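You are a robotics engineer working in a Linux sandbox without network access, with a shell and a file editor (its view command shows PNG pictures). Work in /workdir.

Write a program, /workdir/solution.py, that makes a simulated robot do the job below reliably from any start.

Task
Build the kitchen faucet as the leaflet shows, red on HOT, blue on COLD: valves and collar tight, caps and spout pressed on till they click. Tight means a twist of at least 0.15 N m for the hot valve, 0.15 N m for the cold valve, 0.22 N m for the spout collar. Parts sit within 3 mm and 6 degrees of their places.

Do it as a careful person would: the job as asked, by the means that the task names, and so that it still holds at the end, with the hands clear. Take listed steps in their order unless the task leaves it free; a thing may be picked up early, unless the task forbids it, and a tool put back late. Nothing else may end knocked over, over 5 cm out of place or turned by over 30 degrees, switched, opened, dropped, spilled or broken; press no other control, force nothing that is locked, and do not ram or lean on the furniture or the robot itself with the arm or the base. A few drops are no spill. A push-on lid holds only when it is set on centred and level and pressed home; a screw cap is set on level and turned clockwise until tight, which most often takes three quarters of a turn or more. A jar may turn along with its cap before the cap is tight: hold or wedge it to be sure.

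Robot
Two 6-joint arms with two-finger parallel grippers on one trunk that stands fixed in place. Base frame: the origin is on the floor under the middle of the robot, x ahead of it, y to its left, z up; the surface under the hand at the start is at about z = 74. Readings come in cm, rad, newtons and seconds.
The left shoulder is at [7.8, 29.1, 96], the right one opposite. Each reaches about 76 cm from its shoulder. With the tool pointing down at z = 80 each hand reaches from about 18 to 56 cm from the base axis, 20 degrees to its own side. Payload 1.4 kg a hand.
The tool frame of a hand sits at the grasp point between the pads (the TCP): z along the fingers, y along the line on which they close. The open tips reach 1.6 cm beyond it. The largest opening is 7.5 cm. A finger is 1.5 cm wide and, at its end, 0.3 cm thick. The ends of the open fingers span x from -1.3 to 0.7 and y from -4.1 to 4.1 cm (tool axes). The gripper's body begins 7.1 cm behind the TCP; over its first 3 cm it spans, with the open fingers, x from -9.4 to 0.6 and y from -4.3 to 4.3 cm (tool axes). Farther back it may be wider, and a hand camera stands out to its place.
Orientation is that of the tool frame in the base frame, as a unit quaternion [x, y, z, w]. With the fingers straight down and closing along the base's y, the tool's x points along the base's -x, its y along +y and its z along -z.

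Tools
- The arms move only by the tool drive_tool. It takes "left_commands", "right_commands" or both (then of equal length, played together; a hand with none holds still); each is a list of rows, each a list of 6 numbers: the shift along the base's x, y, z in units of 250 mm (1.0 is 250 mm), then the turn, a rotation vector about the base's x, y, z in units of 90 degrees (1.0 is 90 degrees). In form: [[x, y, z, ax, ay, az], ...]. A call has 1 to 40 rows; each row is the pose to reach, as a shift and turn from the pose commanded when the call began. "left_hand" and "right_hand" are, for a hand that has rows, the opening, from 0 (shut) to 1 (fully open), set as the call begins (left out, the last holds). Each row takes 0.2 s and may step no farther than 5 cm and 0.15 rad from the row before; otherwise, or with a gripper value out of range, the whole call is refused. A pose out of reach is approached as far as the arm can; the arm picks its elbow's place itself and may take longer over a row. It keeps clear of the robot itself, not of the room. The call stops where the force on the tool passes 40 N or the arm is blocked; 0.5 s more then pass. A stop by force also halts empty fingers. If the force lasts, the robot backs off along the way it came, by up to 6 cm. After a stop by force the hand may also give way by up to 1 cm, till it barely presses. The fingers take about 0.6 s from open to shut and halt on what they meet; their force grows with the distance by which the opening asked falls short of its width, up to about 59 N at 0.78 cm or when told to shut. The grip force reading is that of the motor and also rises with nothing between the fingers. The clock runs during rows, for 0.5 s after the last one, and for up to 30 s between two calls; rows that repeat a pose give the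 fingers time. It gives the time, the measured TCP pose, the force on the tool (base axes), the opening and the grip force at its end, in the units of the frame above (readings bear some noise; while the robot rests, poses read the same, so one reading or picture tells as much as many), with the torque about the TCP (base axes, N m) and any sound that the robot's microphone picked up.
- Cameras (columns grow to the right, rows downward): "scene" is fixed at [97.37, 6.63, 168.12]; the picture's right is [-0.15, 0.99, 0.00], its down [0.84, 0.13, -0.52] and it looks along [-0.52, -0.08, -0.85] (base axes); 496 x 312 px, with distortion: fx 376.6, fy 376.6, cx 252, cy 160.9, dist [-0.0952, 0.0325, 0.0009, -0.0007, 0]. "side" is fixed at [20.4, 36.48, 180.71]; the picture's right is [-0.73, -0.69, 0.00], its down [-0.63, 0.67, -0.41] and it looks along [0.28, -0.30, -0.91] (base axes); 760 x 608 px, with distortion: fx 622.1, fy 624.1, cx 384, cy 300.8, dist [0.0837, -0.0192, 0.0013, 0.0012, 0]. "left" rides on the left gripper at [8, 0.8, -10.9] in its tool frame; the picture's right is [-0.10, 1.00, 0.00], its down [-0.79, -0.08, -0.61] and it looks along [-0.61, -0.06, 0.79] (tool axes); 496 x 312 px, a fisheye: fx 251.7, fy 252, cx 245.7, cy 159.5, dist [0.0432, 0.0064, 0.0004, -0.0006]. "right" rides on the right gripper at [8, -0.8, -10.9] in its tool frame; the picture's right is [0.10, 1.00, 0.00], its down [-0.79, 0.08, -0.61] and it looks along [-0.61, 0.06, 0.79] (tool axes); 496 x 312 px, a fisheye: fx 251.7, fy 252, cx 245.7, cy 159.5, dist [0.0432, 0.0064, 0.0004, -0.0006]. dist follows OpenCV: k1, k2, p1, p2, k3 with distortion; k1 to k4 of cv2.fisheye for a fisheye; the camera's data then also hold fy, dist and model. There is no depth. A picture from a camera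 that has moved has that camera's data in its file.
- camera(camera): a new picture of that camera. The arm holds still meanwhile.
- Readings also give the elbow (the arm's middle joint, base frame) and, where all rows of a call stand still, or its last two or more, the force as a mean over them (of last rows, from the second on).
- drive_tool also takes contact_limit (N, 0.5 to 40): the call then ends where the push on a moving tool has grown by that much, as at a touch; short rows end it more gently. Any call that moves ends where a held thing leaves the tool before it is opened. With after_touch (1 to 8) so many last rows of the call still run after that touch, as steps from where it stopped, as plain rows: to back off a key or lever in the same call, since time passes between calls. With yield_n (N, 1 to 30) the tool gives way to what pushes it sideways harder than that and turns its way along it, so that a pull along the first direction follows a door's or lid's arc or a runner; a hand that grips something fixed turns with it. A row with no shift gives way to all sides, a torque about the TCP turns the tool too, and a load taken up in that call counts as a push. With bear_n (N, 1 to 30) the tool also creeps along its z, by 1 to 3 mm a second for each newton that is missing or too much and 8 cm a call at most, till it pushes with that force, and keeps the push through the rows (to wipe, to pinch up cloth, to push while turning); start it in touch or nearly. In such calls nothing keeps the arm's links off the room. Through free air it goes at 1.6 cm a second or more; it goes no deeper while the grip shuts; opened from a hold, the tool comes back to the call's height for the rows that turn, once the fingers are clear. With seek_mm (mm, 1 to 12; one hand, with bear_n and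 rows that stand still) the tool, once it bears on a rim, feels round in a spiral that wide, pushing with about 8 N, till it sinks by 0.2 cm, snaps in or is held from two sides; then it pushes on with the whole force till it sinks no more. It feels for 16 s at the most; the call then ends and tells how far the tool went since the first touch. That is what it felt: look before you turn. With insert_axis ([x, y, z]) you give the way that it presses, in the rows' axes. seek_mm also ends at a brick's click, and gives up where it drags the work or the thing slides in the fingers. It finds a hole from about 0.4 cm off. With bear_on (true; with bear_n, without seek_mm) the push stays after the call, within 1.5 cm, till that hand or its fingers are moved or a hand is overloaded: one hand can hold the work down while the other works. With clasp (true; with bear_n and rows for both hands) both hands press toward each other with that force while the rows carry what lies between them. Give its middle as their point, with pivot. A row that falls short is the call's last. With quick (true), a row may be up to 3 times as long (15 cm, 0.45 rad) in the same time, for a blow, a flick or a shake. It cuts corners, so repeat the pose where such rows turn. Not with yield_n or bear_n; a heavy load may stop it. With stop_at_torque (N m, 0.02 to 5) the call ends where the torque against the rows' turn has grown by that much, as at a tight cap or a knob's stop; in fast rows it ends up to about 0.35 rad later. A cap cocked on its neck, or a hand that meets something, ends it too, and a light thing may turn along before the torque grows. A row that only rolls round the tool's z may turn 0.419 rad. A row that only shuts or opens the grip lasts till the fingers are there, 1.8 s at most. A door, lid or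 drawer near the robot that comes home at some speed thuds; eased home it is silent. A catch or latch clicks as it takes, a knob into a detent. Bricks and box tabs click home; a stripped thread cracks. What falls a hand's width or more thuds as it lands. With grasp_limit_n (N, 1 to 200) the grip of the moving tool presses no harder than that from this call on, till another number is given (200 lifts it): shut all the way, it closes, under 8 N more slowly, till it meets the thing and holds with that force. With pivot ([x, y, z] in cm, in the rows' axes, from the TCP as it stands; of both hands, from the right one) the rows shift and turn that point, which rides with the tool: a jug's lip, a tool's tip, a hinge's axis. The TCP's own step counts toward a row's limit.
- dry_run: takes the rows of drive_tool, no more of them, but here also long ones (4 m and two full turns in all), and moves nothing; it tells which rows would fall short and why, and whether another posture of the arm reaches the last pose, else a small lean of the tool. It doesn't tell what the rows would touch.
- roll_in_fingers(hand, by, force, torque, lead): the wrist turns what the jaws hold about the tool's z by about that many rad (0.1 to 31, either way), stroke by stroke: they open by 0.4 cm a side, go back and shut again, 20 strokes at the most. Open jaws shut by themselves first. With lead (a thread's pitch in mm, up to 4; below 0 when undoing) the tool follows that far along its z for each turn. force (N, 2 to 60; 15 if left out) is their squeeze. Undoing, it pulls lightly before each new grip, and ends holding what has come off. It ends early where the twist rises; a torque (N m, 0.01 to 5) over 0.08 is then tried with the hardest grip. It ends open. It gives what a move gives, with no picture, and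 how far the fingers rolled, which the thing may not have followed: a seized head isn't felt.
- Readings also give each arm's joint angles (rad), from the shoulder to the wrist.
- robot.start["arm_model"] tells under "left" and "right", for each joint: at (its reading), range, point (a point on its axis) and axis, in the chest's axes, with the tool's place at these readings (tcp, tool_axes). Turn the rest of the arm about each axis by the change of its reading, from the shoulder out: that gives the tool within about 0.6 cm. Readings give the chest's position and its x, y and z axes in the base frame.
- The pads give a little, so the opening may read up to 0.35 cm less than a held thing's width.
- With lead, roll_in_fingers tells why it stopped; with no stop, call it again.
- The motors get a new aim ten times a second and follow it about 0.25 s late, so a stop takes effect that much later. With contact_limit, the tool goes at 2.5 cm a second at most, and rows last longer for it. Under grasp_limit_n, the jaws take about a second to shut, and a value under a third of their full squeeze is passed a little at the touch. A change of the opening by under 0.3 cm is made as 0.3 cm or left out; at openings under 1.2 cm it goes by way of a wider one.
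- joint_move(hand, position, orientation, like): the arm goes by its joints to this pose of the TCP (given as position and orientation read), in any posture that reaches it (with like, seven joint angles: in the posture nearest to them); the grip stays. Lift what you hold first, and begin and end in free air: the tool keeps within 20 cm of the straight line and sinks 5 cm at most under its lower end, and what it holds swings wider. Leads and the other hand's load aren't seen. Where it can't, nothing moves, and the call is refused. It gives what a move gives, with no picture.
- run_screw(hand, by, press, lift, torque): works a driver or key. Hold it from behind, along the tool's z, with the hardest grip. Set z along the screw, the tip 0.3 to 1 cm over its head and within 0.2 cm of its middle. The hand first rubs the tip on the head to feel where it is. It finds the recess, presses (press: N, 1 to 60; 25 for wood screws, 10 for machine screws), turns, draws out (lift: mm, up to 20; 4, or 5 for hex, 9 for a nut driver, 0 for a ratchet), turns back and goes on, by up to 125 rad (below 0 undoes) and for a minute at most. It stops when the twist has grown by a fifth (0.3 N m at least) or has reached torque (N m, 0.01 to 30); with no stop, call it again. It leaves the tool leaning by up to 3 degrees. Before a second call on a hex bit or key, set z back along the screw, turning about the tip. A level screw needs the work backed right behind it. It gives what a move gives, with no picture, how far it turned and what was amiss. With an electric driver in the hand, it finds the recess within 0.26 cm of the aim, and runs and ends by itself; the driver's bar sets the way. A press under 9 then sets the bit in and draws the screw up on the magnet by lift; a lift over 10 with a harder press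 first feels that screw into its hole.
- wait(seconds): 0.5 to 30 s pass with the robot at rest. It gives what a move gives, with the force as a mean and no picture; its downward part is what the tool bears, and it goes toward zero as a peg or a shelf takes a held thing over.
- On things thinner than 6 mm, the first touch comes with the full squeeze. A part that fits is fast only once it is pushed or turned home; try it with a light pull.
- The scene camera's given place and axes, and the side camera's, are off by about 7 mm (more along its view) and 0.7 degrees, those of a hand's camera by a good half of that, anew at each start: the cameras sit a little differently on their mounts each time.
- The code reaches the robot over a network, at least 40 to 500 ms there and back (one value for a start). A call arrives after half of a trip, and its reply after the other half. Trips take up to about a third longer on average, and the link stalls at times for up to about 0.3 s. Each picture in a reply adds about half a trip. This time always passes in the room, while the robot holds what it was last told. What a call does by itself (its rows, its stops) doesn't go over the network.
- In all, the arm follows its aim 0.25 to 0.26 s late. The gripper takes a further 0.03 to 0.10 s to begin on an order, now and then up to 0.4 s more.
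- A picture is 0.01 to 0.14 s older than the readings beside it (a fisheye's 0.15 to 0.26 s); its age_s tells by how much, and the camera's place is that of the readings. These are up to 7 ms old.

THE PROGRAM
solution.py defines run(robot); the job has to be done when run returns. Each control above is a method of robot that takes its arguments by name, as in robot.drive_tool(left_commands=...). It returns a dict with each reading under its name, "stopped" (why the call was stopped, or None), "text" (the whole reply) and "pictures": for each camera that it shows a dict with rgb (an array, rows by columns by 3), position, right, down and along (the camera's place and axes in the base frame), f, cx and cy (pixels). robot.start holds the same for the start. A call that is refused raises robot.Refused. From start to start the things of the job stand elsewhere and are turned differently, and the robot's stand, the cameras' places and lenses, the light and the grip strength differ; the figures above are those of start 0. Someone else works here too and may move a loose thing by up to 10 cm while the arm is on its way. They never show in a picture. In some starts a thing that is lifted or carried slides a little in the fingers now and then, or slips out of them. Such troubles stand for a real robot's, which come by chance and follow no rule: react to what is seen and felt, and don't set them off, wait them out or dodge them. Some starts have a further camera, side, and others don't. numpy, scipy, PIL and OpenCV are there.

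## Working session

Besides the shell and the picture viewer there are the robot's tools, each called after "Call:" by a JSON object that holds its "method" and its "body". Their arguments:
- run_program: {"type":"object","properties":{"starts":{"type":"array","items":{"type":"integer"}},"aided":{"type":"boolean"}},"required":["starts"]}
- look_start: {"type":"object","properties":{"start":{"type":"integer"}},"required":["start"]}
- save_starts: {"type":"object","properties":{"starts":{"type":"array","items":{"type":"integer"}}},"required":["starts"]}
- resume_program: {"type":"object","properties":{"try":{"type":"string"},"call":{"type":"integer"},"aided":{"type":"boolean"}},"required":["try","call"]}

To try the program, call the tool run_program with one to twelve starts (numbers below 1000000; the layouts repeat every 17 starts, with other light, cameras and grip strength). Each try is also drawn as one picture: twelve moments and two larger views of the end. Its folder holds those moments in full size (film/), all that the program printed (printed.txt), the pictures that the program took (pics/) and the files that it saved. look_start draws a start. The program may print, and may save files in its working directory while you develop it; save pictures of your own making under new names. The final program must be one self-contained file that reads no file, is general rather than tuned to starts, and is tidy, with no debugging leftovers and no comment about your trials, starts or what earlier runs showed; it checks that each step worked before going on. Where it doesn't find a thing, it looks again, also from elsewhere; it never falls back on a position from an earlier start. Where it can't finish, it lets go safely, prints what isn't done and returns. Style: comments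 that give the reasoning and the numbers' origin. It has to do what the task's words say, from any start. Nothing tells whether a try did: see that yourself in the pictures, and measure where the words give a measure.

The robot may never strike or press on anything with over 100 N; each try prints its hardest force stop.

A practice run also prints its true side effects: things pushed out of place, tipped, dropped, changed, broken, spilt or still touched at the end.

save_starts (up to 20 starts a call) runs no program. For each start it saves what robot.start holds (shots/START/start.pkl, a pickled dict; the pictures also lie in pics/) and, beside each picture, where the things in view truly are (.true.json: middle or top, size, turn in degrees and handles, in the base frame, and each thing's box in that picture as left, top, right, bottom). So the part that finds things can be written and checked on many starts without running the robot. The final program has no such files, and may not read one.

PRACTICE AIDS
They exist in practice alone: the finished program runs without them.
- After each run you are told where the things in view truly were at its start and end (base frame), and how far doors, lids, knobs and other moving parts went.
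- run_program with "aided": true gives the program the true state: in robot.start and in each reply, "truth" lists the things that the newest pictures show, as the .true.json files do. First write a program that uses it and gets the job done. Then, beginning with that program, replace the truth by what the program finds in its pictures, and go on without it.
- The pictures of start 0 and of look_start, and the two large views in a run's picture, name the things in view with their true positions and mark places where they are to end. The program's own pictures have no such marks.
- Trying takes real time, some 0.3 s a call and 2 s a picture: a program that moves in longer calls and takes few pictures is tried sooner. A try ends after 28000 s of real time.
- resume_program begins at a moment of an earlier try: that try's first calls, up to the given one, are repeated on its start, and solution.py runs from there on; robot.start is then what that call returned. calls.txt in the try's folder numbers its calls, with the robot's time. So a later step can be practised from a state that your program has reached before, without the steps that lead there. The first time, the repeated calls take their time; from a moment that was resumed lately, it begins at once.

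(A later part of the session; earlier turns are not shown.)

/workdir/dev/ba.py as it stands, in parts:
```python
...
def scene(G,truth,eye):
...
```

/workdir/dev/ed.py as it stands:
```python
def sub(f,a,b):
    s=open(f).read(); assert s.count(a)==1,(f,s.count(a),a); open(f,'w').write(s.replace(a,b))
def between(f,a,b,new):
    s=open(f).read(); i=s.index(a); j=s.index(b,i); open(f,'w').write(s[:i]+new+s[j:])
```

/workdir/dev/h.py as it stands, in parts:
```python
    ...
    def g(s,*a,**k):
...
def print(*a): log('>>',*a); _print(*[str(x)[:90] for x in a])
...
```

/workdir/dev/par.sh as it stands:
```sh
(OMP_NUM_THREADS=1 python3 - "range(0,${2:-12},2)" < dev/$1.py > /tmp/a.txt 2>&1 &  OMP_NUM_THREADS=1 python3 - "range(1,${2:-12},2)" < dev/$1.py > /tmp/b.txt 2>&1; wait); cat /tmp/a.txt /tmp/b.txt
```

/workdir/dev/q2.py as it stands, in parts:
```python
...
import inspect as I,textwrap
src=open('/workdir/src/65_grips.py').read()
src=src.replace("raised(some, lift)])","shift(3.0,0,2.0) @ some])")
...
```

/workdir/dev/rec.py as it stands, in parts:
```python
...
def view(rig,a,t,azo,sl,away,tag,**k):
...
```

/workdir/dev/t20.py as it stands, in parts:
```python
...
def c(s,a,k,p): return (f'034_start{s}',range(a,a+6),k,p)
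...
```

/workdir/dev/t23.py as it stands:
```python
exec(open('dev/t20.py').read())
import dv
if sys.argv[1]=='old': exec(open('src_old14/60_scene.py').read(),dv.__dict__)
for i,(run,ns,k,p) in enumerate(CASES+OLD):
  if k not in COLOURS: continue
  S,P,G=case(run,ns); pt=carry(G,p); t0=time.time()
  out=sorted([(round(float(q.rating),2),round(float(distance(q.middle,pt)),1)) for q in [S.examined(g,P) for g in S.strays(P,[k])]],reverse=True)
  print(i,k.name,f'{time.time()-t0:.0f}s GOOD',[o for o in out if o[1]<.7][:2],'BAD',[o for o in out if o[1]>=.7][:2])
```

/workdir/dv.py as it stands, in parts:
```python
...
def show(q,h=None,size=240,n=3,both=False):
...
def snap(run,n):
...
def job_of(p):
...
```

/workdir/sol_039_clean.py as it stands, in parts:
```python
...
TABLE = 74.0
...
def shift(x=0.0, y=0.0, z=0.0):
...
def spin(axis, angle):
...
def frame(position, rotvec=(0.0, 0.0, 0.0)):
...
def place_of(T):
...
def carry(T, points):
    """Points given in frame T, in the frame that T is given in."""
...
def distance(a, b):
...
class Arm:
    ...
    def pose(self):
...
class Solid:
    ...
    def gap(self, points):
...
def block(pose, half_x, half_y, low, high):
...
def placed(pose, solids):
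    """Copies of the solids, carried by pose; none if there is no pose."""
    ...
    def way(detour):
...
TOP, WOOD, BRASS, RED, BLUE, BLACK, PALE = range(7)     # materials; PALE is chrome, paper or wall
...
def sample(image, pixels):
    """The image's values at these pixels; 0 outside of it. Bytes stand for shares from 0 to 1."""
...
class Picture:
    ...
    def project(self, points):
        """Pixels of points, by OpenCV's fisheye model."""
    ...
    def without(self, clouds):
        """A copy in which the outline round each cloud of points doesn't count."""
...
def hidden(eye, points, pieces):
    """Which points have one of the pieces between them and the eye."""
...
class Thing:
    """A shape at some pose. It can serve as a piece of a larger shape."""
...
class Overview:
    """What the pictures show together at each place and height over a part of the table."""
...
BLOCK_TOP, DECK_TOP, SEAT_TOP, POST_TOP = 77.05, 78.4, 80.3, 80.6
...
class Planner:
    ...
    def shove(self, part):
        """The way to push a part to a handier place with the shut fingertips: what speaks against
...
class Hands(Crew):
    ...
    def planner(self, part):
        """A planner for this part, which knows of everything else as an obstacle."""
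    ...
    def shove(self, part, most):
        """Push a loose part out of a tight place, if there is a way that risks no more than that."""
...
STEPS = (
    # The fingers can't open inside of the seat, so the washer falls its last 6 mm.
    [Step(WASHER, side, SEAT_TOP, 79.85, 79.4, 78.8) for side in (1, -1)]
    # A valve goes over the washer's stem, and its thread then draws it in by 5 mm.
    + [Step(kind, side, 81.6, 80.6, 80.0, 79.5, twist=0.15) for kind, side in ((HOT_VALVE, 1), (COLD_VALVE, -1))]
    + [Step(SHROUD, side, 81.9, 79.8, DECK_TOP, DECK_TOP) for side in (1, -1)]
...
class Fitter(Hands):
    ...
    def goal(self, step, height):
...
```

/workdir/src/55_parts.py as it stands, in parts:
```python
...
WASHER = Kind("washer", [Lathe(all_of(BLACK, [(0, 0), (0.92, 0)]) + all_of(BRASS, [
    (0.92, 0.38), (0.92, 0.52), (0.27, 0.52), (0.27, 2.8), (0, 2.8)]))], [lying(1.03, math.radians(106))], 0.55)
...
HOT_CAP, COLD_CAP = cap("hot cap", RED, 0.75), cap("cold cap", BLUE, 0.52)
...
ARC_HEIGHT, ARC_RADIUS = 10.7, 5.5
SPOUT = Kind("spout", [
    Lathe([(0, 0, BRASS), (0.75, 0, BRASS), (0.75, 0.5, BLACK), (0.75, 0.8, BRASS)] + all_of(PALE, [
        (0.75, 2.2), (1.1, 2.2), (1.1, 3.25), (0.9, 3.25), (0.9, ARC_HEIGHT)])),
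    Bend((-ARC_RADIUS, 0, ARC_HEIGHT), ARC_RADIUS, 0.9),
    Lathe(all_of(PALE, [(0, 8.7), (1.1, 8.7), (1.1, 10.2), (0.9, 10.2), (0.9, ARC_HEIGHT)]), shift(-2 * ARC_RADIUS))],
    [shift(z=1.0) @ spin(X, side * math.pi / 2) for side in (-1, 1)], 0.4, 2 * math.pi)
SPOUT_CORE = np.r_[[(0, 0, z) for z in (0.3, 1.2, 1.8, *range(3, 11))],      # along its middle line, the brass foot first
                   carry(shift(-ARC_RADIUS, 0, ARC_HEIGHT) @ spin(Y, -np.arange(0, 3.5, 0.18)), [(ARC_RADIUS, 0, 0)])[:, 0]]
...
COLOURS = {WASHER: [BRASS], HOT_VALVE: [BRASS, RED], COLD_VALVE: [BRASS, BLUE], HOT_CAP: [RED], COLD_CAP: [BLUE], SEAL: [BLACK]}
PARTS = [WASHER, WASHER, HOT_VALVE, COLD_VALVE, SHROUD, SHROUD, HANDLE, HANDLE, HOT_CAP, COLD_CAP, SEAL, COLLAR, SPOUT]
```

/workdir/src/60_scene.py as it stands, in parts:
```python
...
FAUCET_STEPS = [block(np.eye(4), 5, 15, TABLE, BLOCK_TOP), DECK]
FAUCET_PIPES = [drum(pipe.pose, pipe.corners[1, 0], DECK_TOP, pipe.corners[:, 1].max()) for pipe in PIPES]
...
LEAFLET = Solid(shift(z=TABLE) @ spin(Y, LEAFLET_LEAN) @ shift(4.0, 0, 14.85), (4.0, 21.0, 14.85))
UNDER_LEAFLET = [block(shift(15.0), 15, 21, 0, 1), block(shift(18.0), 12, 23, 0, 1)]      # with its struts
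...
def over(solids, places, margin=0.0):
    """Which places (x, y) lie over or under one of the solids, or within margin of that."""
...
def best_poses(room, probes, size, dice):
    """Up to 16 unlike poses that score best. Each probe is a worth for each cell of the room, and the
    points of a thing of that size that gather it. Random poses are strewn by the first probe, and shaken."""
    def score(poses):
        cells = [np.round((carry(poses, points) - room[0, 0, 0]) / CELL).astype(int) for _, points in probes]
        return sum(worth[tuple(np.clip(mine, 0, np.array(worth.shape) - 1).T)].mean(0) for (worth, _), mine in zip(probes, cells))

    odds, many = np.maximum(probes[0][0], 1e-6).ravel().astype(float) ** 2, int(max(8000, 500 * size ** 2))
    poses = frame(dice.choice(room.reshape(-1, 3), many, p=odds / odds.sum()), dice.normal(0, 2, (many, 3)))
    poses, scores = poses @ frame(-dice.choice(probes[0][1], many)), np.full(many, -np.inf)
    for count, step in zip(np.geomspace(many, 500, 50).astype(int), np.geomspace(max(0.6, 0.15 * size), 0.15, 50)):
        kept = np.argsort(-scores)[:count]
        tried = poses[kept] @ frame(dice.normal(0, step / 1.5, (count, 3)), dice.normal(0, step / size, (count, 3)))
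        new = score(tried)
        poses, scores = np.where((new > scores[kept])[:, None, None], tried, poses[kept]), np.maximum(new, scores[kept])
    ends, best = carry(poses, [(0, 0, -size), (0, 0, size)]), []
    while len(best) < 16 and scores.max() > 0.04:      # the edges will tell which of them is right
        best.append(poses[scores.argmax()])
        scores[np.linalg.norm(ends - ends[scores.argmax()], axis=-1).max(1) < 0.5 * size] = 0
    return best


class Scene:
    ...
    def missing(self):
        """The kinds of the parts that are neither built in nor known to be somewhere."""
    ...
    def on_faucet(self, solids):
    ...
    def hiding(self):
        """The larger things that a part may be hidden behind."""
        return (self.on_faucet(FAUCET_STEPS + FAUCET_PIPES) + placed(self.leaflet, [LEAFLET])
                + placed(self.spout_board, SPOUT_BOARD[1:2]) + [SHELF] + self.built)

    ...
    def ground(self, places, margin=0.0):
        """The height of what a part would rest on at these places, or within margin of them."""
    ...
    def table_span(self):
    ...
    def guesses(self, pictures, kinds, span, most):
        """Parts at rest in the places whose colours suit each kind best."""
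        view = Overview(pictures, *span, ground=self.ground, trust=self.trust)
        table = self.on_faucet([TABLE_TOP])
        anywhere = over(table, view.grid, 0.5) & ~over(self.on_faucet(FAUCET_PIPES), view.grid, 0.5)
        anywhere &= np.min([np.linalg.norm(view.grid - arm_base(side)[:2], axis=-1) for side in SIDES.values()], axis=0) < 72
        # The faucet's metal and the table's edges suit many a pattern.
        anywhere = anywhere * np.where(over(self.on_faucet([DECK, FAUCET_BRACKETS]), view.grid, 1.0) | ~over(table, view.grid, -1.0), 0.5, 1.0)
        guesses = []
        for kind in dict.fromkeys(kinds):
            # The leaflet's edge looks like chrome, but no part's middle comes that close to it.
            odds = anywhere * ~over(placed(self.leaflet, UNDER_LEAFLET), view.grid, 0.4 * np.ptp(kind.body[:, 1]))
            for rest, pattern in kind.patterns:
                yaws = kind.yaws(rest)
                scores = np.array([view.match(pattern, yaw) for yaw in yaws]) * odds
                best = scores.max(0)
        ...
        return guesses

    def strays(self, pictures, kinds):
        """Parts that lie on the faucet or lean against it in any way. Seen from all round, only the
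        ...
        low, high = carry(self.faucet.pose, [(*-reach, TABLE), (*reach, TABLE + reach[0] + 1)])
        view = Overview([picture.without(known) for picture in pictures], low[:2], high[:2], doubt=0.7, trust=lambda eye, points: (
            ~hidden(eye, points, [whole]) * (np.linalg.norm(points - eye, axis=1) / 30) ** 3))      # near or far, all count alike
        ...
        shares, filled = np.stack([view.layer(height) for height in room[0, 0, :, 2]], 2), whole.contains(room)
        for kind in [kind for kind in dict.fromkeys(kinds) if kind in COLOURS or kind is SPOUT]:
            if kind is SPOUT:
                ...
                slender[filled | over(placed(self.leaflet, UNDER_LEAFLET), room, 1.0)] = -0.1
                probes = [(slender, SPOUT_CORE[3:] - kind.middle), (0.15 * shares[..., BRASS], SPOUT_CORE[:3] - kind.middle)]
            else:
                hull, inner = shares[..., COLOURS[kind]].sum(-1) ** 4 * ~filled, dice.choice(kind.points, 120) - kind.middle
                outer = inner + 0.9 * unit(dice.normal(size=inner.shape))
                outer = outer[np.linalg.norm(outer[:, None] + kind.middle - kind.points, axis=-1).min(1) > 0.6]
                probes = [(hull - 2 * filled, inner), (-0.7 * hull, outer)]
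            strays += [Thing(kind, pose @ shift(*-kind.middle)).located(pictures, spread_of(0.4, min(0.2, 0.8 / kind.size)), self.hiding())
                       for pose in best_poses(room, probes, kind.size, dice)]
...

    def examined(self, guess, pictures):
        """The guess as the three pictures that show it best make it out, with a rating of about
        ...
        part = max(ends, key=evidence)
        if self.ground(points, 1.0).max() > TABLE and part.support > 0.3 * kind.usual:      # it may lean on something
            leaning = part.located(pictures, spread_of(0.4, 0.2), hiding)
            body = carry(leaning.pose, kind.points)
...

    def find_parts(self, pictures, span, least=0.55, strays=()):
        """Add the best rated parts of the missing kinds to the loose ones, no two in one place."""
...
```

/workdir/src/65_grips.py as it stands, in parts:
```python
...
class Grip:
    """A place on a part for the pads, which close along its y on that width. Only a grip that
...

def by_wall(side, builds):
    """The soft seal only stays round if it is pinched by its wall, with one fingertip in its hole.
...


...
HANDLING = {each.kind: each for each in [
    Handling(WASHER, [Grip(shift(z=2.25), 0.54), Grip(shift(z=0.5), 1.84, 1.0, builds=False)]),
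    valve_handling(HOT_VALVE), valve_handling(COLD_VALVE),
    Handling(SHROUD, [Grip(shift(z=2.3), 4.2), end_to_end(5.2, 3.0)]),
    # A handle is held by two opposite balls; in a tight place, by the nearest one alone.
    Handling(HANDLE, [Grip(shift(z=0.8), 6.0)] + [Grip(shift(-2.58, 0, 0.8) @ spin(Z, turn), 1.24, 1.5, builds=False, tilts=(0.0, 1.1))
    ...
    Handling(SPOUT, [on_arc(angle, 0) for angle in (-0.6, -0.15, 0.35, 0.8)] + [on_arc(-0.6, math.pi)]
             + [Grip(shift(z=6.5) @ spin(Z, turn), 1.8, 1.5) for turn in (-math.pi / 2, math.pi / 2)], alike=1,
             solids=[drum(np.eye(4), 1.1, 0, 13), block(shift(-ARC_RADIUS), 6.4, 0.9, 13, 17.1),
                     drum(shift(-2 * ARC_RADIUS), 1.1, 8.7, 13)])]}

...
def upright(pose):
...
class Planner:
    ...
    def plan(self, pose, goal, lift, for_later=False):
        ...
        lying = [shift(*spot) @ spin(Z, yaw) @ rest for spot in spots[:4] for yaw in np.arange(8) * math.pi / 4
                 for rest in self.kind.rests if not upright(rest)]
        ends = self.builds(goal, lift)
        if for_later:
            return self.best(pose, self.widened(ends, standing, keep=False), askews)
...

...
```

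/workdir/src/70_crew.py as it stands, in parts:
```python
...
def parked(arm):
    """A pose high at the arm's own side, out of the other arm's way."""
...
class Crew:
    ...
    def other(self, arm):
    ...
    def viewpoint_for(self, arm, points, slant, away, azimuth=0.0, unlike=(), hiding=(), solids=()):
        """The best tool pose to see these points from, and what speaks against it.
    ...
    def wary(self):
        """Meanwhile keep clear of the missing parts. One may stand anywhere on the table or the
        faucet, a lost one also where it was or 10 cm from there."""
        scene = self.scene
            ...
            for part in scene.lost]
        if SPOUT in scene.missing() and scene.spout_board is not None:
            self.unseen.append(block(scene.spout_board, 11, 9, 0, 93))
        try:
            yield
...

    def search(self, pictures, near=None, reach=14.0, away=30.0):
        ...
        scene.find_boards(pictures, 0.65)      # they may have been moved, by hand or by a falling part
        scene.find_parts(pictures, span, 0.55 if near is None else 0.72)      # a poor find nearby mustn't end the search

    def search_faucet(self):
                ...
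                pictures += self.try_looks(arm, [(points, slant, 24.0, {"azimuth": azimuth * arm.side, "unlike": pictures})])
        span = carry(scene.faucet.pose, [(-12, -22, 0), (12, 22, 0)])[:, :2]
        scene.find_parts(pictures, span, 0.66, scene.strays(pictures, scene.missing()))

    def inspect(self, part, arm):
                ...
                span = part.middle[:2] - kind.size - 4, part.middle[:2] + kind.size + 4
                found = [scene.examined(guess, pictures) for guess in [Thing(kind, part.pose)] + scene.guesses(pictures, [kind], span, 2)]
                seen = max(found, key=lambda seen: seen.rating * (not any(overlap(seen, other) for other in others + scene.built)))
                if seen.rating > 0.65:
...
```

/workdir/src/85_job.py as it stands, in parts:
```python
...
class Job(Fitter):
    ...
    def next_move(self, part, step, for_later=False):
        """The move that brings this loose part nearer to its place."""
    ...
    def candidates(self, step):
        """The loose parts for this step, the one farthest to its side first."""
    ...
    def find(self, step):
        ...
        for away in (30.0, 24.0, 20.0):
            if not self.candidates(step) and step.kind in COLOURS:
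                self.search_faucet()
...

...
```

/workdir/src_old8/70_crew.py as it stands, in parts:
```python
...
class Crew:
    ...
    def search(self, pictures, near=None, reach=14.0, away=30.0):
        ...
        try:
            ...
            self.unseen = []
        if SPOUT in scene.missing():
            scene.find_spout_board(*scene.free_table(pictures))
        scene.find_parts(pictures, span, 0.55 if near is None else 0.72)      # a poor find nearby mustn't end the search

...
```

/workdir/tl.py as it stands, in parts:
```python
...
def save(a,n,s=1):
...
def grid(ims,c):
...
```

```bash
cd /workdir && python3 - <<'E'
exec(open('dev/ed.py').read())
sub('src/60_scene.py','''    poses, scores = poses @ frame(-dice.choice(probes[0][1], many)), np.full(many, -np.inf)
''','''    scores = np.full(many, -np.inf)
''')
sub('src/60_scene.py','''                probes = [(slender, SPOUT_CORE[3:] - kind.middle), (0.15 * shares[..., BRASS], SPOUT_CORE[:3] - kind.middle)]
''','''                origin = SPOUT_CORE[len(SPOUT_CORE) // 2]
                probes = [(slender, SPOUT_CORE[3:] - origin), (0.15 * shares[..., BRASS], SPOUT_CORE[:3] - origin)]
''')
sub('src/60_scene.py','''                hull, inner = shares[..., COLOURS[kind]].sum(-1) ** 4 * ~filled, dice.choice(kind.points, 120) - kind.middle
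''','''                hull, origin = shares[..., COLOURS[kind]].sum(-1) ** 4 * ~filled, kind.middle
                inner = dice.choice(kind.points, 120) - origin
''')
sub('src/60_scene.py',"outer[:, None] + kind.middle - kind.points","outer[:, None] + origin - kind.points")
sub('src/60_scene.py',"Thing(kind, pose @ shift(*-kind.middle)).located","Thing(kind, pose @ shift(*-origin)).located")
sub('src/60_scene.py',"np.maximum(probes[0][0], 1e-6).ravel().astype(float) ** 2,","np.maximum(probes[0][0], 1e-9).ravel().astype(float),")
E
(OMP_NUM_THREADS=1 python3 - new < dev/t23.py > /tmp/c.txt 2>&1 & (OMP_NUM_THREADS=1 python3 - 0 < dev/s2.py;OMP_NUM_THREADS=1 python3 - 1 < dev/s2.py) > /tmp/b.txt 2>&1; wait); cat /tmp/c.txt; cut -c1-130 /tmp/b.txt
```

```text
0 hot cap 6s GOOD [(0.74, 0.2), (0.71, 0.2)] BAD []
1 hot valve 8s GOOD [(0.96, 0.3), (0.95, 0.3)] BAD [(0.17, 1.9), (0.0, 3.3)]
2 seal 6s GOOD [(0.91, 0.3), (0.9, 0.3)] BAD [(0.0, 2.4), (0.0, 2.0)]
3 hot cap 6s GOOD [(0.68, 0.1), (0.68, 0.1)] BAD []
4 washer 6s GOOD [(0.92, 0.3), (0.91, 0.3)] BAD [(0.65, 1.3), (0.44, 1.1)]
5 seal 8s GOOD [(1.21, 0.1), (1.2, 0.1)] BAD [(0.52, 0.8)]
6 washer 7s GOOD [(0.0, 0.6)] BAD [(0.42, 1.3), (0.42, 1.1)]
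7 washer 5s GOOD [] BAD [(0.39, 13.4), (0.27, 15.7)]
8 cold cap 8s GOOD [(1.11, 0.3), (1.09, 0.2)] BAD []
9 cold cap 3s GOOD [] BAD []
11 hot cap 6s GOOD [(0.49, 0.4), (0.49, 0.3)] BAD [(0.0, 0.9), (0.0, 0.9)]
12 cold valve 8s GOOD [(1.12, 0.2), (0.99, 0.2)] BAD [(0.19, 3.4), (0.19, 3.3)]
13 hot valve 12s GOOD [(0.88, 0.2), (0.85, 0.2)] BAD [(0.0, 3.4), (0.0, 3.4)]
14 hot valve 10s GOOD [(0.89, 0.2), (0.88, 0.2)] BAD [(0.0, 3.1), (0.0, 2.9)]
15 washer 7s GOOD [(0.0, 0.6), (0.0, 0.5)] BAD [(0.39, 1.4), (0.36, 1.5)]
040_start92 7 truth [ 45.2  -20.47  75.9 ] 98.0 98
   19 [(0.59, 8.1), (0.64, 9.0), (0.61, 8.9), (0.73, 8.1), (0.78, 7.0), (0.42, 11.3), (0.7, 2.1), (0.63, 10.2), (0.92, 0.8), (0.66
040_start93 7 truth [36.55 -6.88 77.3 ] 35.0 107
   18 [(1.07, 0.6), (1.09, 0.4), (0.61, 1.0), (0.0, 11.3), (0.89, 0.9), (0.0, 9.7), (0.62, 1.6), (0.0, 10.4), (0.63, 2.7), (0.71, 
040_start89 7 truth [ 49.83 -12.44  76.1 ] -69.0 73
   14 [(0.64, 2.0), (0.41, 41.4), (0.44, 41.4), (0.48, 41.7), (0.53, 39.7), (0.4, 40.4), (0.0, 1.5), (0.63, 39.1), (0.0, 37.9), (0
040_start92 7 truth [ 45.2  -20.47  75.9 ] 98.0 98
   21 [(0.61, 10.1), (0.45, 9.2), (0.48, 8.1), (0.75, 2.4), (0.64, 8.8), (0.53, 8.7), (0.53, 8.7), (0.56, 5.1), (0.55, 4.3), (0.0,
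040_start93 7 truth [36.55 -6.88 77.3 ] 35.0 107
   17 [(1.01, 0.4), (0.92, 0.3), (0.89, 2.2), (0.69, 4.9), (0.74, 2.9), (0.67, 1.1), (0.43, 8.1), (0.62, 1.0), (0.0, 8.0), (0.85, 
040_start91 7 truth [ 48.82 -19.64  75.6 ] -134.0 86
   9 [(0.0, 42.9), (0.0, 43.1), (0.0, 43.7), (0.0, 44.9), (0.0, 44.0), (0.0, 42.1), (0.0, 44.5), (0.0, 43.0), (0.0, 44.2), (0.0, 4
```

```bash
cd /workdir && python3 - <<'E'
exec(open('dev/ed.py').read())
sub('src/60_scene.py','''    scores = np.full(many, -np.inf)
''','''    poses, scores = poses @ frame(-dice.choice(probes[0][1], many)), np.full(many, -np.inf)
''')
sub('src/60_scene.py','''                origin = SPOUT_CORE[len(SPOUT_CORE) // 2]
                probes = [(slender, SPOUT_CORE[3:] - origin), (0.15 * shares[..., BRASS], SPOUT_CORE[:3] - origin)]
''','''                probes = [(slender, SPOUT_CORE[3:] - kind.middle), (0.15 * shares[..., BRASS], SPOUT_CORE[:3] - kind.middle)]
''')
sub('src/60_scene.py','''                hull, origin = shares[..., COLOURS[kind]].sum(-1) ** 4 * ~filled, kind.middle
                inner = dice.choice(kind.points, 120) - origin
''','''                hull, inner = shares[..., COLOURS[kind]].sum(-1) ** 4 * ~filled, dice.choice(kind.points, 120) - kind.middle
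''')
sub('src/60_scene.py',"outer[:, None] + origin - kind.points","outer[:, None] + kind.middle - kind.points")
sub('src/60_scene.py',"Thing(kind, pose @ shift(*-origin)).located","Thing(kind, pose @ shift(*-kind.middle)).located")
sub('src/60_scene.py',"np.maximum(probes[0][0], 1e-9).ravel().astype(float),","np.maximum(probes[0][0], 1e-6).ravel().astype(float) ** 2,")
sub('src/60_scene.py',"scores.max() > 0.04:","scores.max() > 0.02:")
# arc grips for a lying spout
sub('src/65_grips.py','''def by_wall(''','''def across_arc(angle, turn):
    """A grip in the plane of the spout's arc, to move it when it lies with its stem in a tight place."""
    return Grip(shift(-ARC_RADIUS, 0, ARC_HEIGHT) @ spin(Y, -angle) @ shift(z=ARC_RADIUS) @ spin(X, turn), 1.8, 2.0, builds=False)


def by_wall(''')
sub('src/65_grips.py','''             + [Grip(shift(z=6.5) @ spin(Z, turn), 1.8, 1.5) for turn in (-math.pi / 2, math.pi / 2)], alike=1,
''','''             + [Grip(shift(z=6.5) @ spin(Z, turn), 1.8, 1.5) for turn in (-math.pi / 2, math.pi / 2)]
             + [across_arc(angle, turn) for angle in (-1.2, -0.3, 0.7) for turn in (-math.pi / 2, math.pi / 2)], alike=1,
''')
sub('src/85_job.py',"if not self.candidates(step) and step.kind in COLOURS:","if not self.candidates(step) and step.kind in [*COLOURS, SPOUT]:")
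sub('src/70_crew.py','''        """Meanwhile keep clear of the missing parts. One may stand anywhere on the table or the
        faucet, a lost one also where it was or 10 cm from there."""''','''        """Meanwhile keep clear of the missing parts. One may stand anywhere on the table or the faucet, a
        lost one also where it was or 10 cm from there. The spout rolls far on its arc, and may end propped up."""''')
sub('src/70_crew.py','''        if SPOUT in scene.missing() and scene.spout_board is not None:
            self.unseen.append(block(scene.spout_board, 11, 9, 0, 93))
''','''        if SPOUT in scene.missing():
            self.unseen.append(block(scene.faucet.pose, 40, 50, 0, 92))
''')
E
cat > dev/s5.py <<'E'
from dv import *
for run,a,b in (('040_start92',50,62),('040_start93',64,79)):
    P=[snap(run,n) for n in range(a,b+1)]; P=[p for p in P if p.tag=='search']; S=P[-1].S; S.loose=[q for q in S.loose if q.shape is not SPOUT]
    t=[t for p in P for t in p.truth if 'swan' in t['name']][-1]; c=carry(P[-1].G,t['centre']); j=job_of(P[-1])
    P=[p for p in P if sample(p.free,p.project(c[None]))[0]>.5][:7]
    q=max([S.examined(g,P) for g in S.strays(P,[SPOUT])],key=lambda q:q.rating)
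    S.loose=[q]; S.built=[Thing(e.kind,j.goal(e,e.seated)) for e in STEPS[:-1]]; t0=time.time()
    m=j.next_move(q,STEPS[-1]); print(run,q.middle-c,m.cost,m.risk,m.arm and m.arm.name,m.grip and HANDLING[SPOUT].grips.index(m.grip),m.rest is not None and place_of(m.rest),time.time()-t0)
    with j.wary():
        pass
    S.loose=[]
    with j.wary():
        for arm, (azimuth, slant) in itertools.product(j.arms, ((-0.9, 0.7), (0.0, 0.1), (0.9, 0.6))):
            points = carry(S.faucet.pose, [(0, y * arm.side, SEAT_TOP) for y in (-6, 4, 14)])
            j.other(arm).aim=parked(j.other(arm)); T,cost=j.viewpoint_for(arm,points,slant,24.0,azimuth*arm.side); print('  view',round(cost,1),place_of(T))
E
(OMP_NUM_THREADS=1 python3 - new < dev/t23.py > /tmp/c.txt 2>&1 & OMP_NUM_THREADS=1 python3 - < dev/s5.py > /tmp/b.txt 2>&1; wait); cat /tmp/c.txt; cut -c1-160 /tmp/b.txt
```

```text
0 hot cap 6s GOOD [(0.74, 0.2), (0.74, 0.2)] BAD []
1 hot valve 8s GOOD [(0.96, 0.3), (0.95, 0.3)] BAD [(0.0, 3.4), (0.0, 3.2)]
2 seal 6s GOOD [(0.91, 0.3), (0.91, 0.3)] BAD [(0.42, 1.7), (0.0, 2.1)]
3 hot cap 6s GOOD [(0.67, 0.3), (0.67, 0.3)] BAD []
4 washer 7s GOOD [(0.93, 0.3), (0.91, 0.3)] BAD [(0.66, 1.3), (0.53, 1.2)]
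5 seal 9s GOOD [(1.2, 0.2), (1.2, 0.2)] BAD []
6 washer 6s GOOD [(0.0, 0.6), (0.0, 0.4)] BAD [(0.42, 1.1), (0.41, 1.4)]
7 washer 5s GOOD [] BAD [(0.43, 13.8), (0.3, 16.0)]
8 cold cap 7s GOOD [(1.09, 0.3), (1.08, 0.3)] BAD [(0.42, 0.7)]
9 cold cap 7s GOOD [(0.91, 0.4), (0.87, 0.3)] BAD [(0.76, 0.8), (0.68, 0.7)]
11 hot cap 6s GOOD [(0.49, 0.5), (0.46, 0.3)] BAD [(0.25, 0.9), (0.0, 1.6)]
12 cold valve 9s GOOD [(1.07, 0.1), (1.0, 0.2)] BAD [(0.3, 2.2), (0.19, 3.4)]
13 hot valve 10s GOOD [(0.87, 0.2), (0.87, 0.2)] BAD [(0.0, 3.4), (0.0, 3.3)]
14 hot valve 9s GOOD [(0.89, 0.2), (0.89, 0.2)] BAD [(0.38, 2.2), (0.0, 3.3)]
15 washer 8s GOOD [(0.0, 0.5)] BAD [(0.43, 1.2), (0.41, 1.6)]
040_start92 [ 0.01  0.08 -0.12] 12.113377356263957 0.7583365863059659 right 8 [21.33 -1.79 75.  ] 20.268077611923218
  view 0.9 [35.58 12.78 98.02]
  view 1.6 [30.52  8.27 98.02]
  view 1.1 [30.52  8.27 98.02]
  view 0.2 [ 41.5  -16.64  96.9 ]
  view 0.4 [ 40.82 -11.03  98.06]
  view 0.2 [37.4  -7.24 96.9 ]
040_start93 [-0.14 -0.05  0.51] 12.637184463719816 0.7759805547757015 left 9 [34.58 54.24 75.  ] 16.09252095222473
  view 0.2 [35.81 16.09 96.56]
  view 0.3 [34.74 10.47 97.71]
  view 0.2 [33.55  6.44 97.24]
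  view 0.2 [38.61 -4.94 97.2 ]
  view 0.4 [34.43 -1.19 97.78]
  view 0.2 [31.83  2.23 97.2 ]
```

```bash
cd /workdir && python3 - <<'E'
exec(open('dev/ed.py').read())
sub('src/65_grips.py','''                 for rest in self.kind.rests if not upright(rest)]
''','''                 for rest in self.kind.rests if not upright(rest)]
        lying = [rest for rest in lying if all(solid.gap(carry(rest, self.kind.points)).min() > 0.5 for solid in self.things)]
''')
sub('src/60_scene.py','''            # The leaflet's edge looks like chrome, but no part's middle comes that close to it.
            odds = anywhere * ~over(placed(self.leaflet, UNDER_LEAFLET), view.grid, 0.4 * np.ptp(kind.body[:, 1]))
''','''            # The leaflet's edge looks like chrome, but no chrome part's middle comes that close to it.
            odds = anywhere * ~over(placed(self.leaflet, UNDER_LEAFLET), view.grid, -1.0 if kind in COLOURS else 0.4 * np.ptp(kind.body[:, 1]))
''')
E
grep -n "search" runs/036_start99/log.txt | tail -8 | cut -c1-230; grep -n "def gap" -A12 src/10_geo.py
```

```text
133:[805 1404s]    search pic 142 for ['handle'] near [36.49  7.7  81.53] {'reach': np.float64(12.85131548587664)} found [('handle', 1.35, [34.6, 12.4, 74.8])] truth [('cross handle', [34.4, 11.1, 74.8], 180), ('cross handle', [28
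162:[969 1649s]    search pic 170 for ['hot cap'] near [46.83  7.62 88.59] {'reach': np.float64(11.077032961426898)} found [] truth [('hot index cap', [61.7, 6.7, 75.0], 127)]
165:[995 1699s]    search_faucet pic 178 for ['hot cap'] found [] truth [('hot index cap', [61.7, 6.7, 75.0], 127)]
166:[1071 1835s]    search pic 203 for ['hot cap'] near None {'away': 30.0} found [] truth [('hot index cap', [61.7, 6.7, 75.0], 127)]
167:[1091 1879s]    search_faucet pic 209 for ['hot cap'] found [] truth [('hot index cap', [61.7, 6.7, 75.0], 127)]
168:[1188 2068s]    search pic 241 for ['hot cap'] near None {'away': 24.0} found [] truth [('hot index cap', [61.7, 6.7, 75.0], 127)]
169:[1208 2112s]    search_faucet pic 247 for ['hot cap'] found [] truth [('hot index cap', [61.7, 6.7, 75.0], 127)]
170:[1313 2321s]    search pic 281 for ['hot cap'] near None {'away': 20.0} found [] truth [('hot index cap', [61.7, 6.7, 75.0], 127)]
```

```bash
cd /workdir && cat > dev/s6.py <<'E'
from dv import *
run='036_start99'; ims=[]
for a,b in ((179,203),(210,241)):
    P=[snap(run,n) for n in range(a,b+1)]; S=P[-1].S; c=carry(P[-1].G,(61.7,6.7,75.0)); j=job_of(P[-1])
    G=S.guesses(P,[HOT_CAP],S.table_span(),6); E=[S.examined(g,P) for g in G]
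    print([(round(float(distance(g.middle,c)),1),round(float(e.rating),2),round(float(distance(e.middle,c)),1)) for g,e in zip(G,E)])
    q=min(E,key=lambda e:distance(e.middle,c)); ims+=show(q,h=25,size=240,both=True,n=2)
    S.loose.append(q); m=j.next_move(q,STEPS[8]); print(q.pose[:3,2],m.cost,m.risk,j.planner(q).shove(q)[0::3])
save(grid(ims,2),'s')
E
python3 - < dev/s6.py
```

```text
[(0.4, 0.41, 0.2), (0.2, 0.53, 0.3)]
[ 0.  0. -1.] 61.083013829477146 52.731187756014606 (np.float64(10.326517516468416), array([ -0., -10.,   0.]))
[(0.4, 0.0, 0.4), (0.4, 0.53, 0.4)]
[0. 0. 1.] 30.58094634047078 30.301238608760613 (np.float64(2.882259154871088), array([ -0., -10.,   0.]))
```

```bash
cd /workdir && python3 - <<'E'
exec(open('dev/ed.py').read())
sub('src/60_scene.py','''        return (self.on_faucet(FAUCET_STEPS + FAUCET_PIPES) + placed(self.leaflet, [LEAFLET])
''','''        return (self.on_faucet(FAUCET_STEPS + FAUCET_PIPES) + placed(self.leaflet, placed(shift(1.0), [LEAFLET]))
''')
sub('src/60_scene.py','''        """The larger things that a part may be hidden behind."""''','''        """The larger things that a part may be hidden behind. The leaflet's foot is only known to within 1 cm."""''')
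sub('src/60_scene.py','''        if self.ground(points, 1.0).max() > TABLE and part.support > 0.3 * kind.usual:      # it may lean on something
''','''        may_lean = self.ground(points, 1.0).max() > TABLE or over(placed(self.leaflet, UNDER_LEAFLET), points).any()
        if may_lean and part.support > 0.3 * kind.usual:
''')
E
python3 - < dev/s6.py; sh dev/par.sh t6 | cut -c1-200
```

```text
[(0.5, 0.51, 0.4), (0.3, 0.52, 0.1)]
[ 0.24 -0.97 -0.  ] inf inf (np.float64(9.982691784502682), array([ -0., -10.,   0.]))
[(0.5, 0.53, 0.8), (0.3, 0.53, 0.4)]
[-0.96  0.29 -0.  ] 6.248256310291406 2.1192381221354446 (np.float64(4.925907216511819), array([ -0., -10.,   0.]))
0 23 0.7 t 6 23
   washer 1.07/0.2 shroud 0.84/0.2 handle 0.93/0.3 washer 0.95/0.4 shroud 0.96/0.3 handle 1.00/0.1 seal 1.19/0.2 hot va 1.10/0.2 hot ca 1.10/0.1 cold v 0.93/0.2 cold c 1.02/0.1 collar 0.85/0.4 spout 1
2 24 0.5 t 6 23
   washer 1.02/0.1 shroud 0.98/0.3 handle 1.27/0.1 washer 1.12/0.1 shroud 1.18/0.1 handle 0.98/0.4 seal 1.02/0.0 hot va 0.97/0.4 hot ca 0.98/0.2 cold v 1.00/0.1 cold c 1.01/0.2 collar 0.90/0.2 spout 1
4 24 0.6 t 6 21
   washer 0.82/0.1 shroud 0.82/0.6 handle 1.01/0.1 washer 0.70/0.3 shroud 1.19/0.2 handle 0.98/0.1 seal 1.15/0.1 hot va 0.94/0.2 hot ca 0.98/0.1 cold v 0.99/0.2 cold c 0.90/0.1 collar 1.03/0.1 spout 1
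6 21 0.6 t 5 24
   washer 0.93/0.1 shroud 0.82/0.2 handle 0.97/0.1 washer 1.11/0.3 shroud 1.01/0.3 handle 0.97/0.2 seal 1.03/0.4 hot va 1.17/0.2 hot ca 0.90/0.3 cold v 1.04/0.1 cold c 0.95/0.2 collar 0.89/0.2 spout 1
8 24 0.6 t 6 23
   washer 0.93/0.4 shroud 0.84/0.5 handle 0.65/0.2 washer 0.83/0.3 shroud 1.11/0.2 handle 1.10/0.1 seal 1.19/0.1 hot va 0.91/0.2 hot ca 1.06/0.1 cold v 0.91/0.3 cold c 0.68/0.5 collar 1.06/0.0 spout 0
10 24 0.6 t 6 23
   washer 0.85/0.7 shroud 1.02/0.3 handle 1.22/0.2 washer 0.88/0.3 shroud 1.10/0.2 handle 0.90/0.2 seal 1.00/0.1 hot va 0.92/0.2 hot ca 1.08/0.1 cold v 1.06/0.1 cold c 1.00/0.6 collar 1.01/0.1 spout 1
1 18 0.6 t 5 22
   washer 0.88/0.2 shroud 0.96/0.3 handle 0.96/0.3 washer 1.09/0.2 shroud 0.84/0.4 handle 1.18/0.3 seal 1.08/0.1 hot va 1.20/0.1 hot ca 1.00/0.1 cold v MISSING cold c 0.65/0.1 collar 0.76/0.3 spout 0.
3 25 0.6 t 6 22
   washer 0.78/0.3 shroud 1.22/0.1 handle 0.92/0.1 washer 0.98/0.1 shroud 0.91/0.2 handle 1.12/0.1 seal 0.98/0.0 hot va 0.84/0.5 hot ca 0.92/0.2 cold v 0.70/0.4 cold c 0.96/0.1 collar 0.95/0.3 spout 0
5 16 0.7 t 5 21
   washer 1.01/0.3 shroud 1.09/0.3 handle 0.99/0.6 washer 1.06/0.1 shroud 0.89/0.2 handle 0.91/0.2 seal 0.77/0.1 hot va 1.13/0.1 hot ca 0.79/0.3 cold v 0.98/0.3 cold c 0.63/0.1 collar 0.86/0.2 spout 0
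7 25 0.6 t 5 22
   washer 0.99/0.3 shroud 1.27/0.2 handle 1.38/0.1 washer 1.07/0.3 shroud 0.84/0.1 handle 0.99/0.3 seal 1.23/0.4 hot va 1.13/0.3 hot ca 1.02/0.4 cold v 1.00/0.4 cold c 1.02/0.3 collar 0.87/0.0 spout 0
9 16 0.7 t 5 23
   washer 1.14/0.1 shroud 1.26/0.2 handle 1.35/0.2 washer 0.73/0.4 shroud 1.02/0.1 handle MISSING seal 1.27/0.3 hot va 1.13/0.2 hot ca 0.99/0.1 cold v 0.78/0.3 cold c 1.08/0.2 collar 0.76/0.0 spout 0.
11 23 0.6 t 6 24
   washer 1.08/0.1 shroud 1.08/0.3 handle 0.92/0.5 washer 0.73/0.1 shroud 1.10/0.1 handle 0.95/0.2 seal 0.67/1.1/T-13 hot va 1.05/0.4 hot ca 1.11/0.3 cold v 0.90/0.5 cold c 0.90/0.2 collar 1.13/0.3 sp
```

View /workdir/v/s.png

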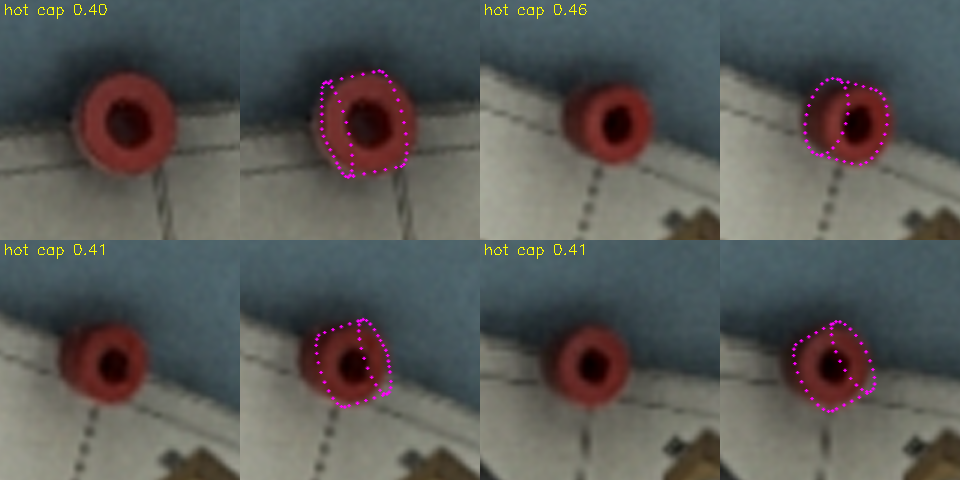

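```bash
cd /workdir && python3 - <<'E'
exec(open('dev/ed.py').read())
between('src/60_scene.py','    def strays(self, pictures, kinds):','        view = Overview([picture.without(known)','''    def strays(self, pictures, kinds, span):
        """Parts that lie on something or lean against it in any way. Seen from several sides, only the
        room that they fill has their colours in every picture. The spout has no colour, but is slender and pale."""
        whole, dice, strays = self.whole(), np.random.default_rng(0), []
        rim = carry(spin(Z, np.arange(12) * math.pi / 6), [(1.0, 0, 1.0), (1.0, 0, -3.0)]).reshape(-1, 3)      # with the mirror image
        known = [carry(pipe.pose, rim * (pipe.half + 0.15)) for pipe in self.on_faucet(FAUCET_PIPES)]
        known += [carry(part.pose, part.shape.points) for part in self.built + [part for part in self.loose if part.shape not in kinds]]
        low, high = np.r_[span[0], TABLE], np.r_[span[1], TABLE + (19 if SPOUT in kinds else 13)]
''')
sub('src/60_scene.py',"view = Overview([picture.without(known) for picture in pictures], low[:2], high[:2], doubt=0.7,","view = Overview([picture.without(known) for picture in pictures], *span, doubt=0.7,")
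sub('src/60_scene.py',"        for kind in [kind for kind in dict.fromkeys(kinds) if kind in COLOURS or kind is SPOUT]:","        for kind in [kind for kind in SHOWY if kind in kinds]:")
sub('src/55_parts.py',"PARTS = [WASHER,","SHOWY = [*COLOURS, SPOUT]      # the kinds that can be made out in any pose\nPARTS = [WASHER,")
sub('src/85_job.py',"step.kind in [*COLOURS, SPOUT]","step.kind in SHOWY")
sub('src/70_crew.py','''        span = carry(scene.faucet.pose, [(-12, -22, 0), (12, 22, 0)])[:, :2]
        scene.find_parts(pictures, span, 0.66, scene.strays(pictures, scene.missing()))''','''        reach = np.array([12, 22]) + 6 * (SPOUT in scene.missing())
        span = place_of(scene.faucet.pose)[:2] + [-reach, reach]
        scene.find_parts(pictures, span, 0.66, scene.strays(pictures, scene.missing(), span))''')
sub('src/70_crew.py','''                found = [scene.examined(guess, pictures) for guess in [Thing(kind, part.pose)] + scene.guesses(pictures, [kind], span, 2)]
''','''                guesses = [Thing(kind, part.pose)] + scene.guesses(pictures, [kind], span, 2)
                if azimuth == 0.0 and kind in SHOWY:      # the last resort: it may be propped up
                    guesses += scene.strays(pictures, [kind], span)
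                found = [scene.examined(guess, pictures) for guess in guesses]
''')
sub('src/70_crew.py','''        scene.find_parts(pictures, span, 0.55 if near is None else 0.72)      # a poor find nearby mustn't end the search''',
'''        # A poor find nearby mustn't end the search; the closer the whole table has had to be searched, the poorer it may be.
        scene.find_parts(pictures, span, 0.25 + 0.01 * away if near is None else 0.72)''')
E
cat > dev/s6.py <<'E'
from dv import *
run='036_start99'; ims=[]
for a,b in ((179,203),(210,241),(248,281)):
    P=[snap(run,n) for n in range(a,b+1)]; S=P[-1].S; c=carry(P[-1].G,(61.7,6.7,75.0)); j=job_of(P[-1])
    P=sorted([p for p in P if sample(p.free,p.project(c[None]))[0]>.9 and not hidden(place_of(p.pose),c[None],S.hiding())[0]],key=lambda p:distance(place_of(p.pose),c))[:3]
    t0=time.time(); G=S.strays(P,[HOT_CAP],(c[:2]-5,c[:2]+5)); E=sorted([S.examined(g,P) for g in G],key=lambda e:-e.rating)
    print(time.time()-t0,[(round(float(e.rating),2),round(float(distance(e.middle,c)),1),e.pose[:3,2]) for e in E[:3]])
    q=E[0]; ims+=show(q,h=25,size=200,both=True,n=3)
    S.loose.append(q); m=j.next_move(q,STEPS[8]); print(q.pose[:3,2],m.cost,m.risk,j.planner(q).shove(q)[0::3])
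save(grid(ims,3),'s')
E
python3 - < dev/s6.py
```

```text
3.5651473999023438 [(0.53, 0.1, array([ 0.01, -0.97, -0.24])), (0.52, 0.3, array([ 0.26, -0.03,  0.96])), (0.52, 0.2, array([ 0.2 , -0.98,  0.  ]))]
[ 0.01 -0.97 -0.24] inf inf (np.float64(7.116672673568516), array([ -0., -10.,   0.]))
4.173699617385864 [(0.71, 0.4, array([-0.97,  0.02,  0.24])), (0.62, 0.6, array([ 0.35, -0.91, -0.23])), (0.61, 0.6, array([-0.69,  0.56,  0.46]))]
[-0.97  0.02  0.24] 12.023834563091627 8.853878819091797 (np.float64(20.64437330381954), array([ -0., -10.,   0.]))
3.4348649978637695 [(0.6, 0.4, array([ 0.52, -0.2 ,  0.83])), (0.59, 0.3, array([ 0.52, -0.24,  0.82])), (0.59, 0.4, array([ 0.33, -0.09,  0.94]))]
[ 0.52 -0.2   0.83] 59.38663269982779 57.2704680105169 (np.float64(0.4275732563730459), array([ -0., -10.,   0.]))
```

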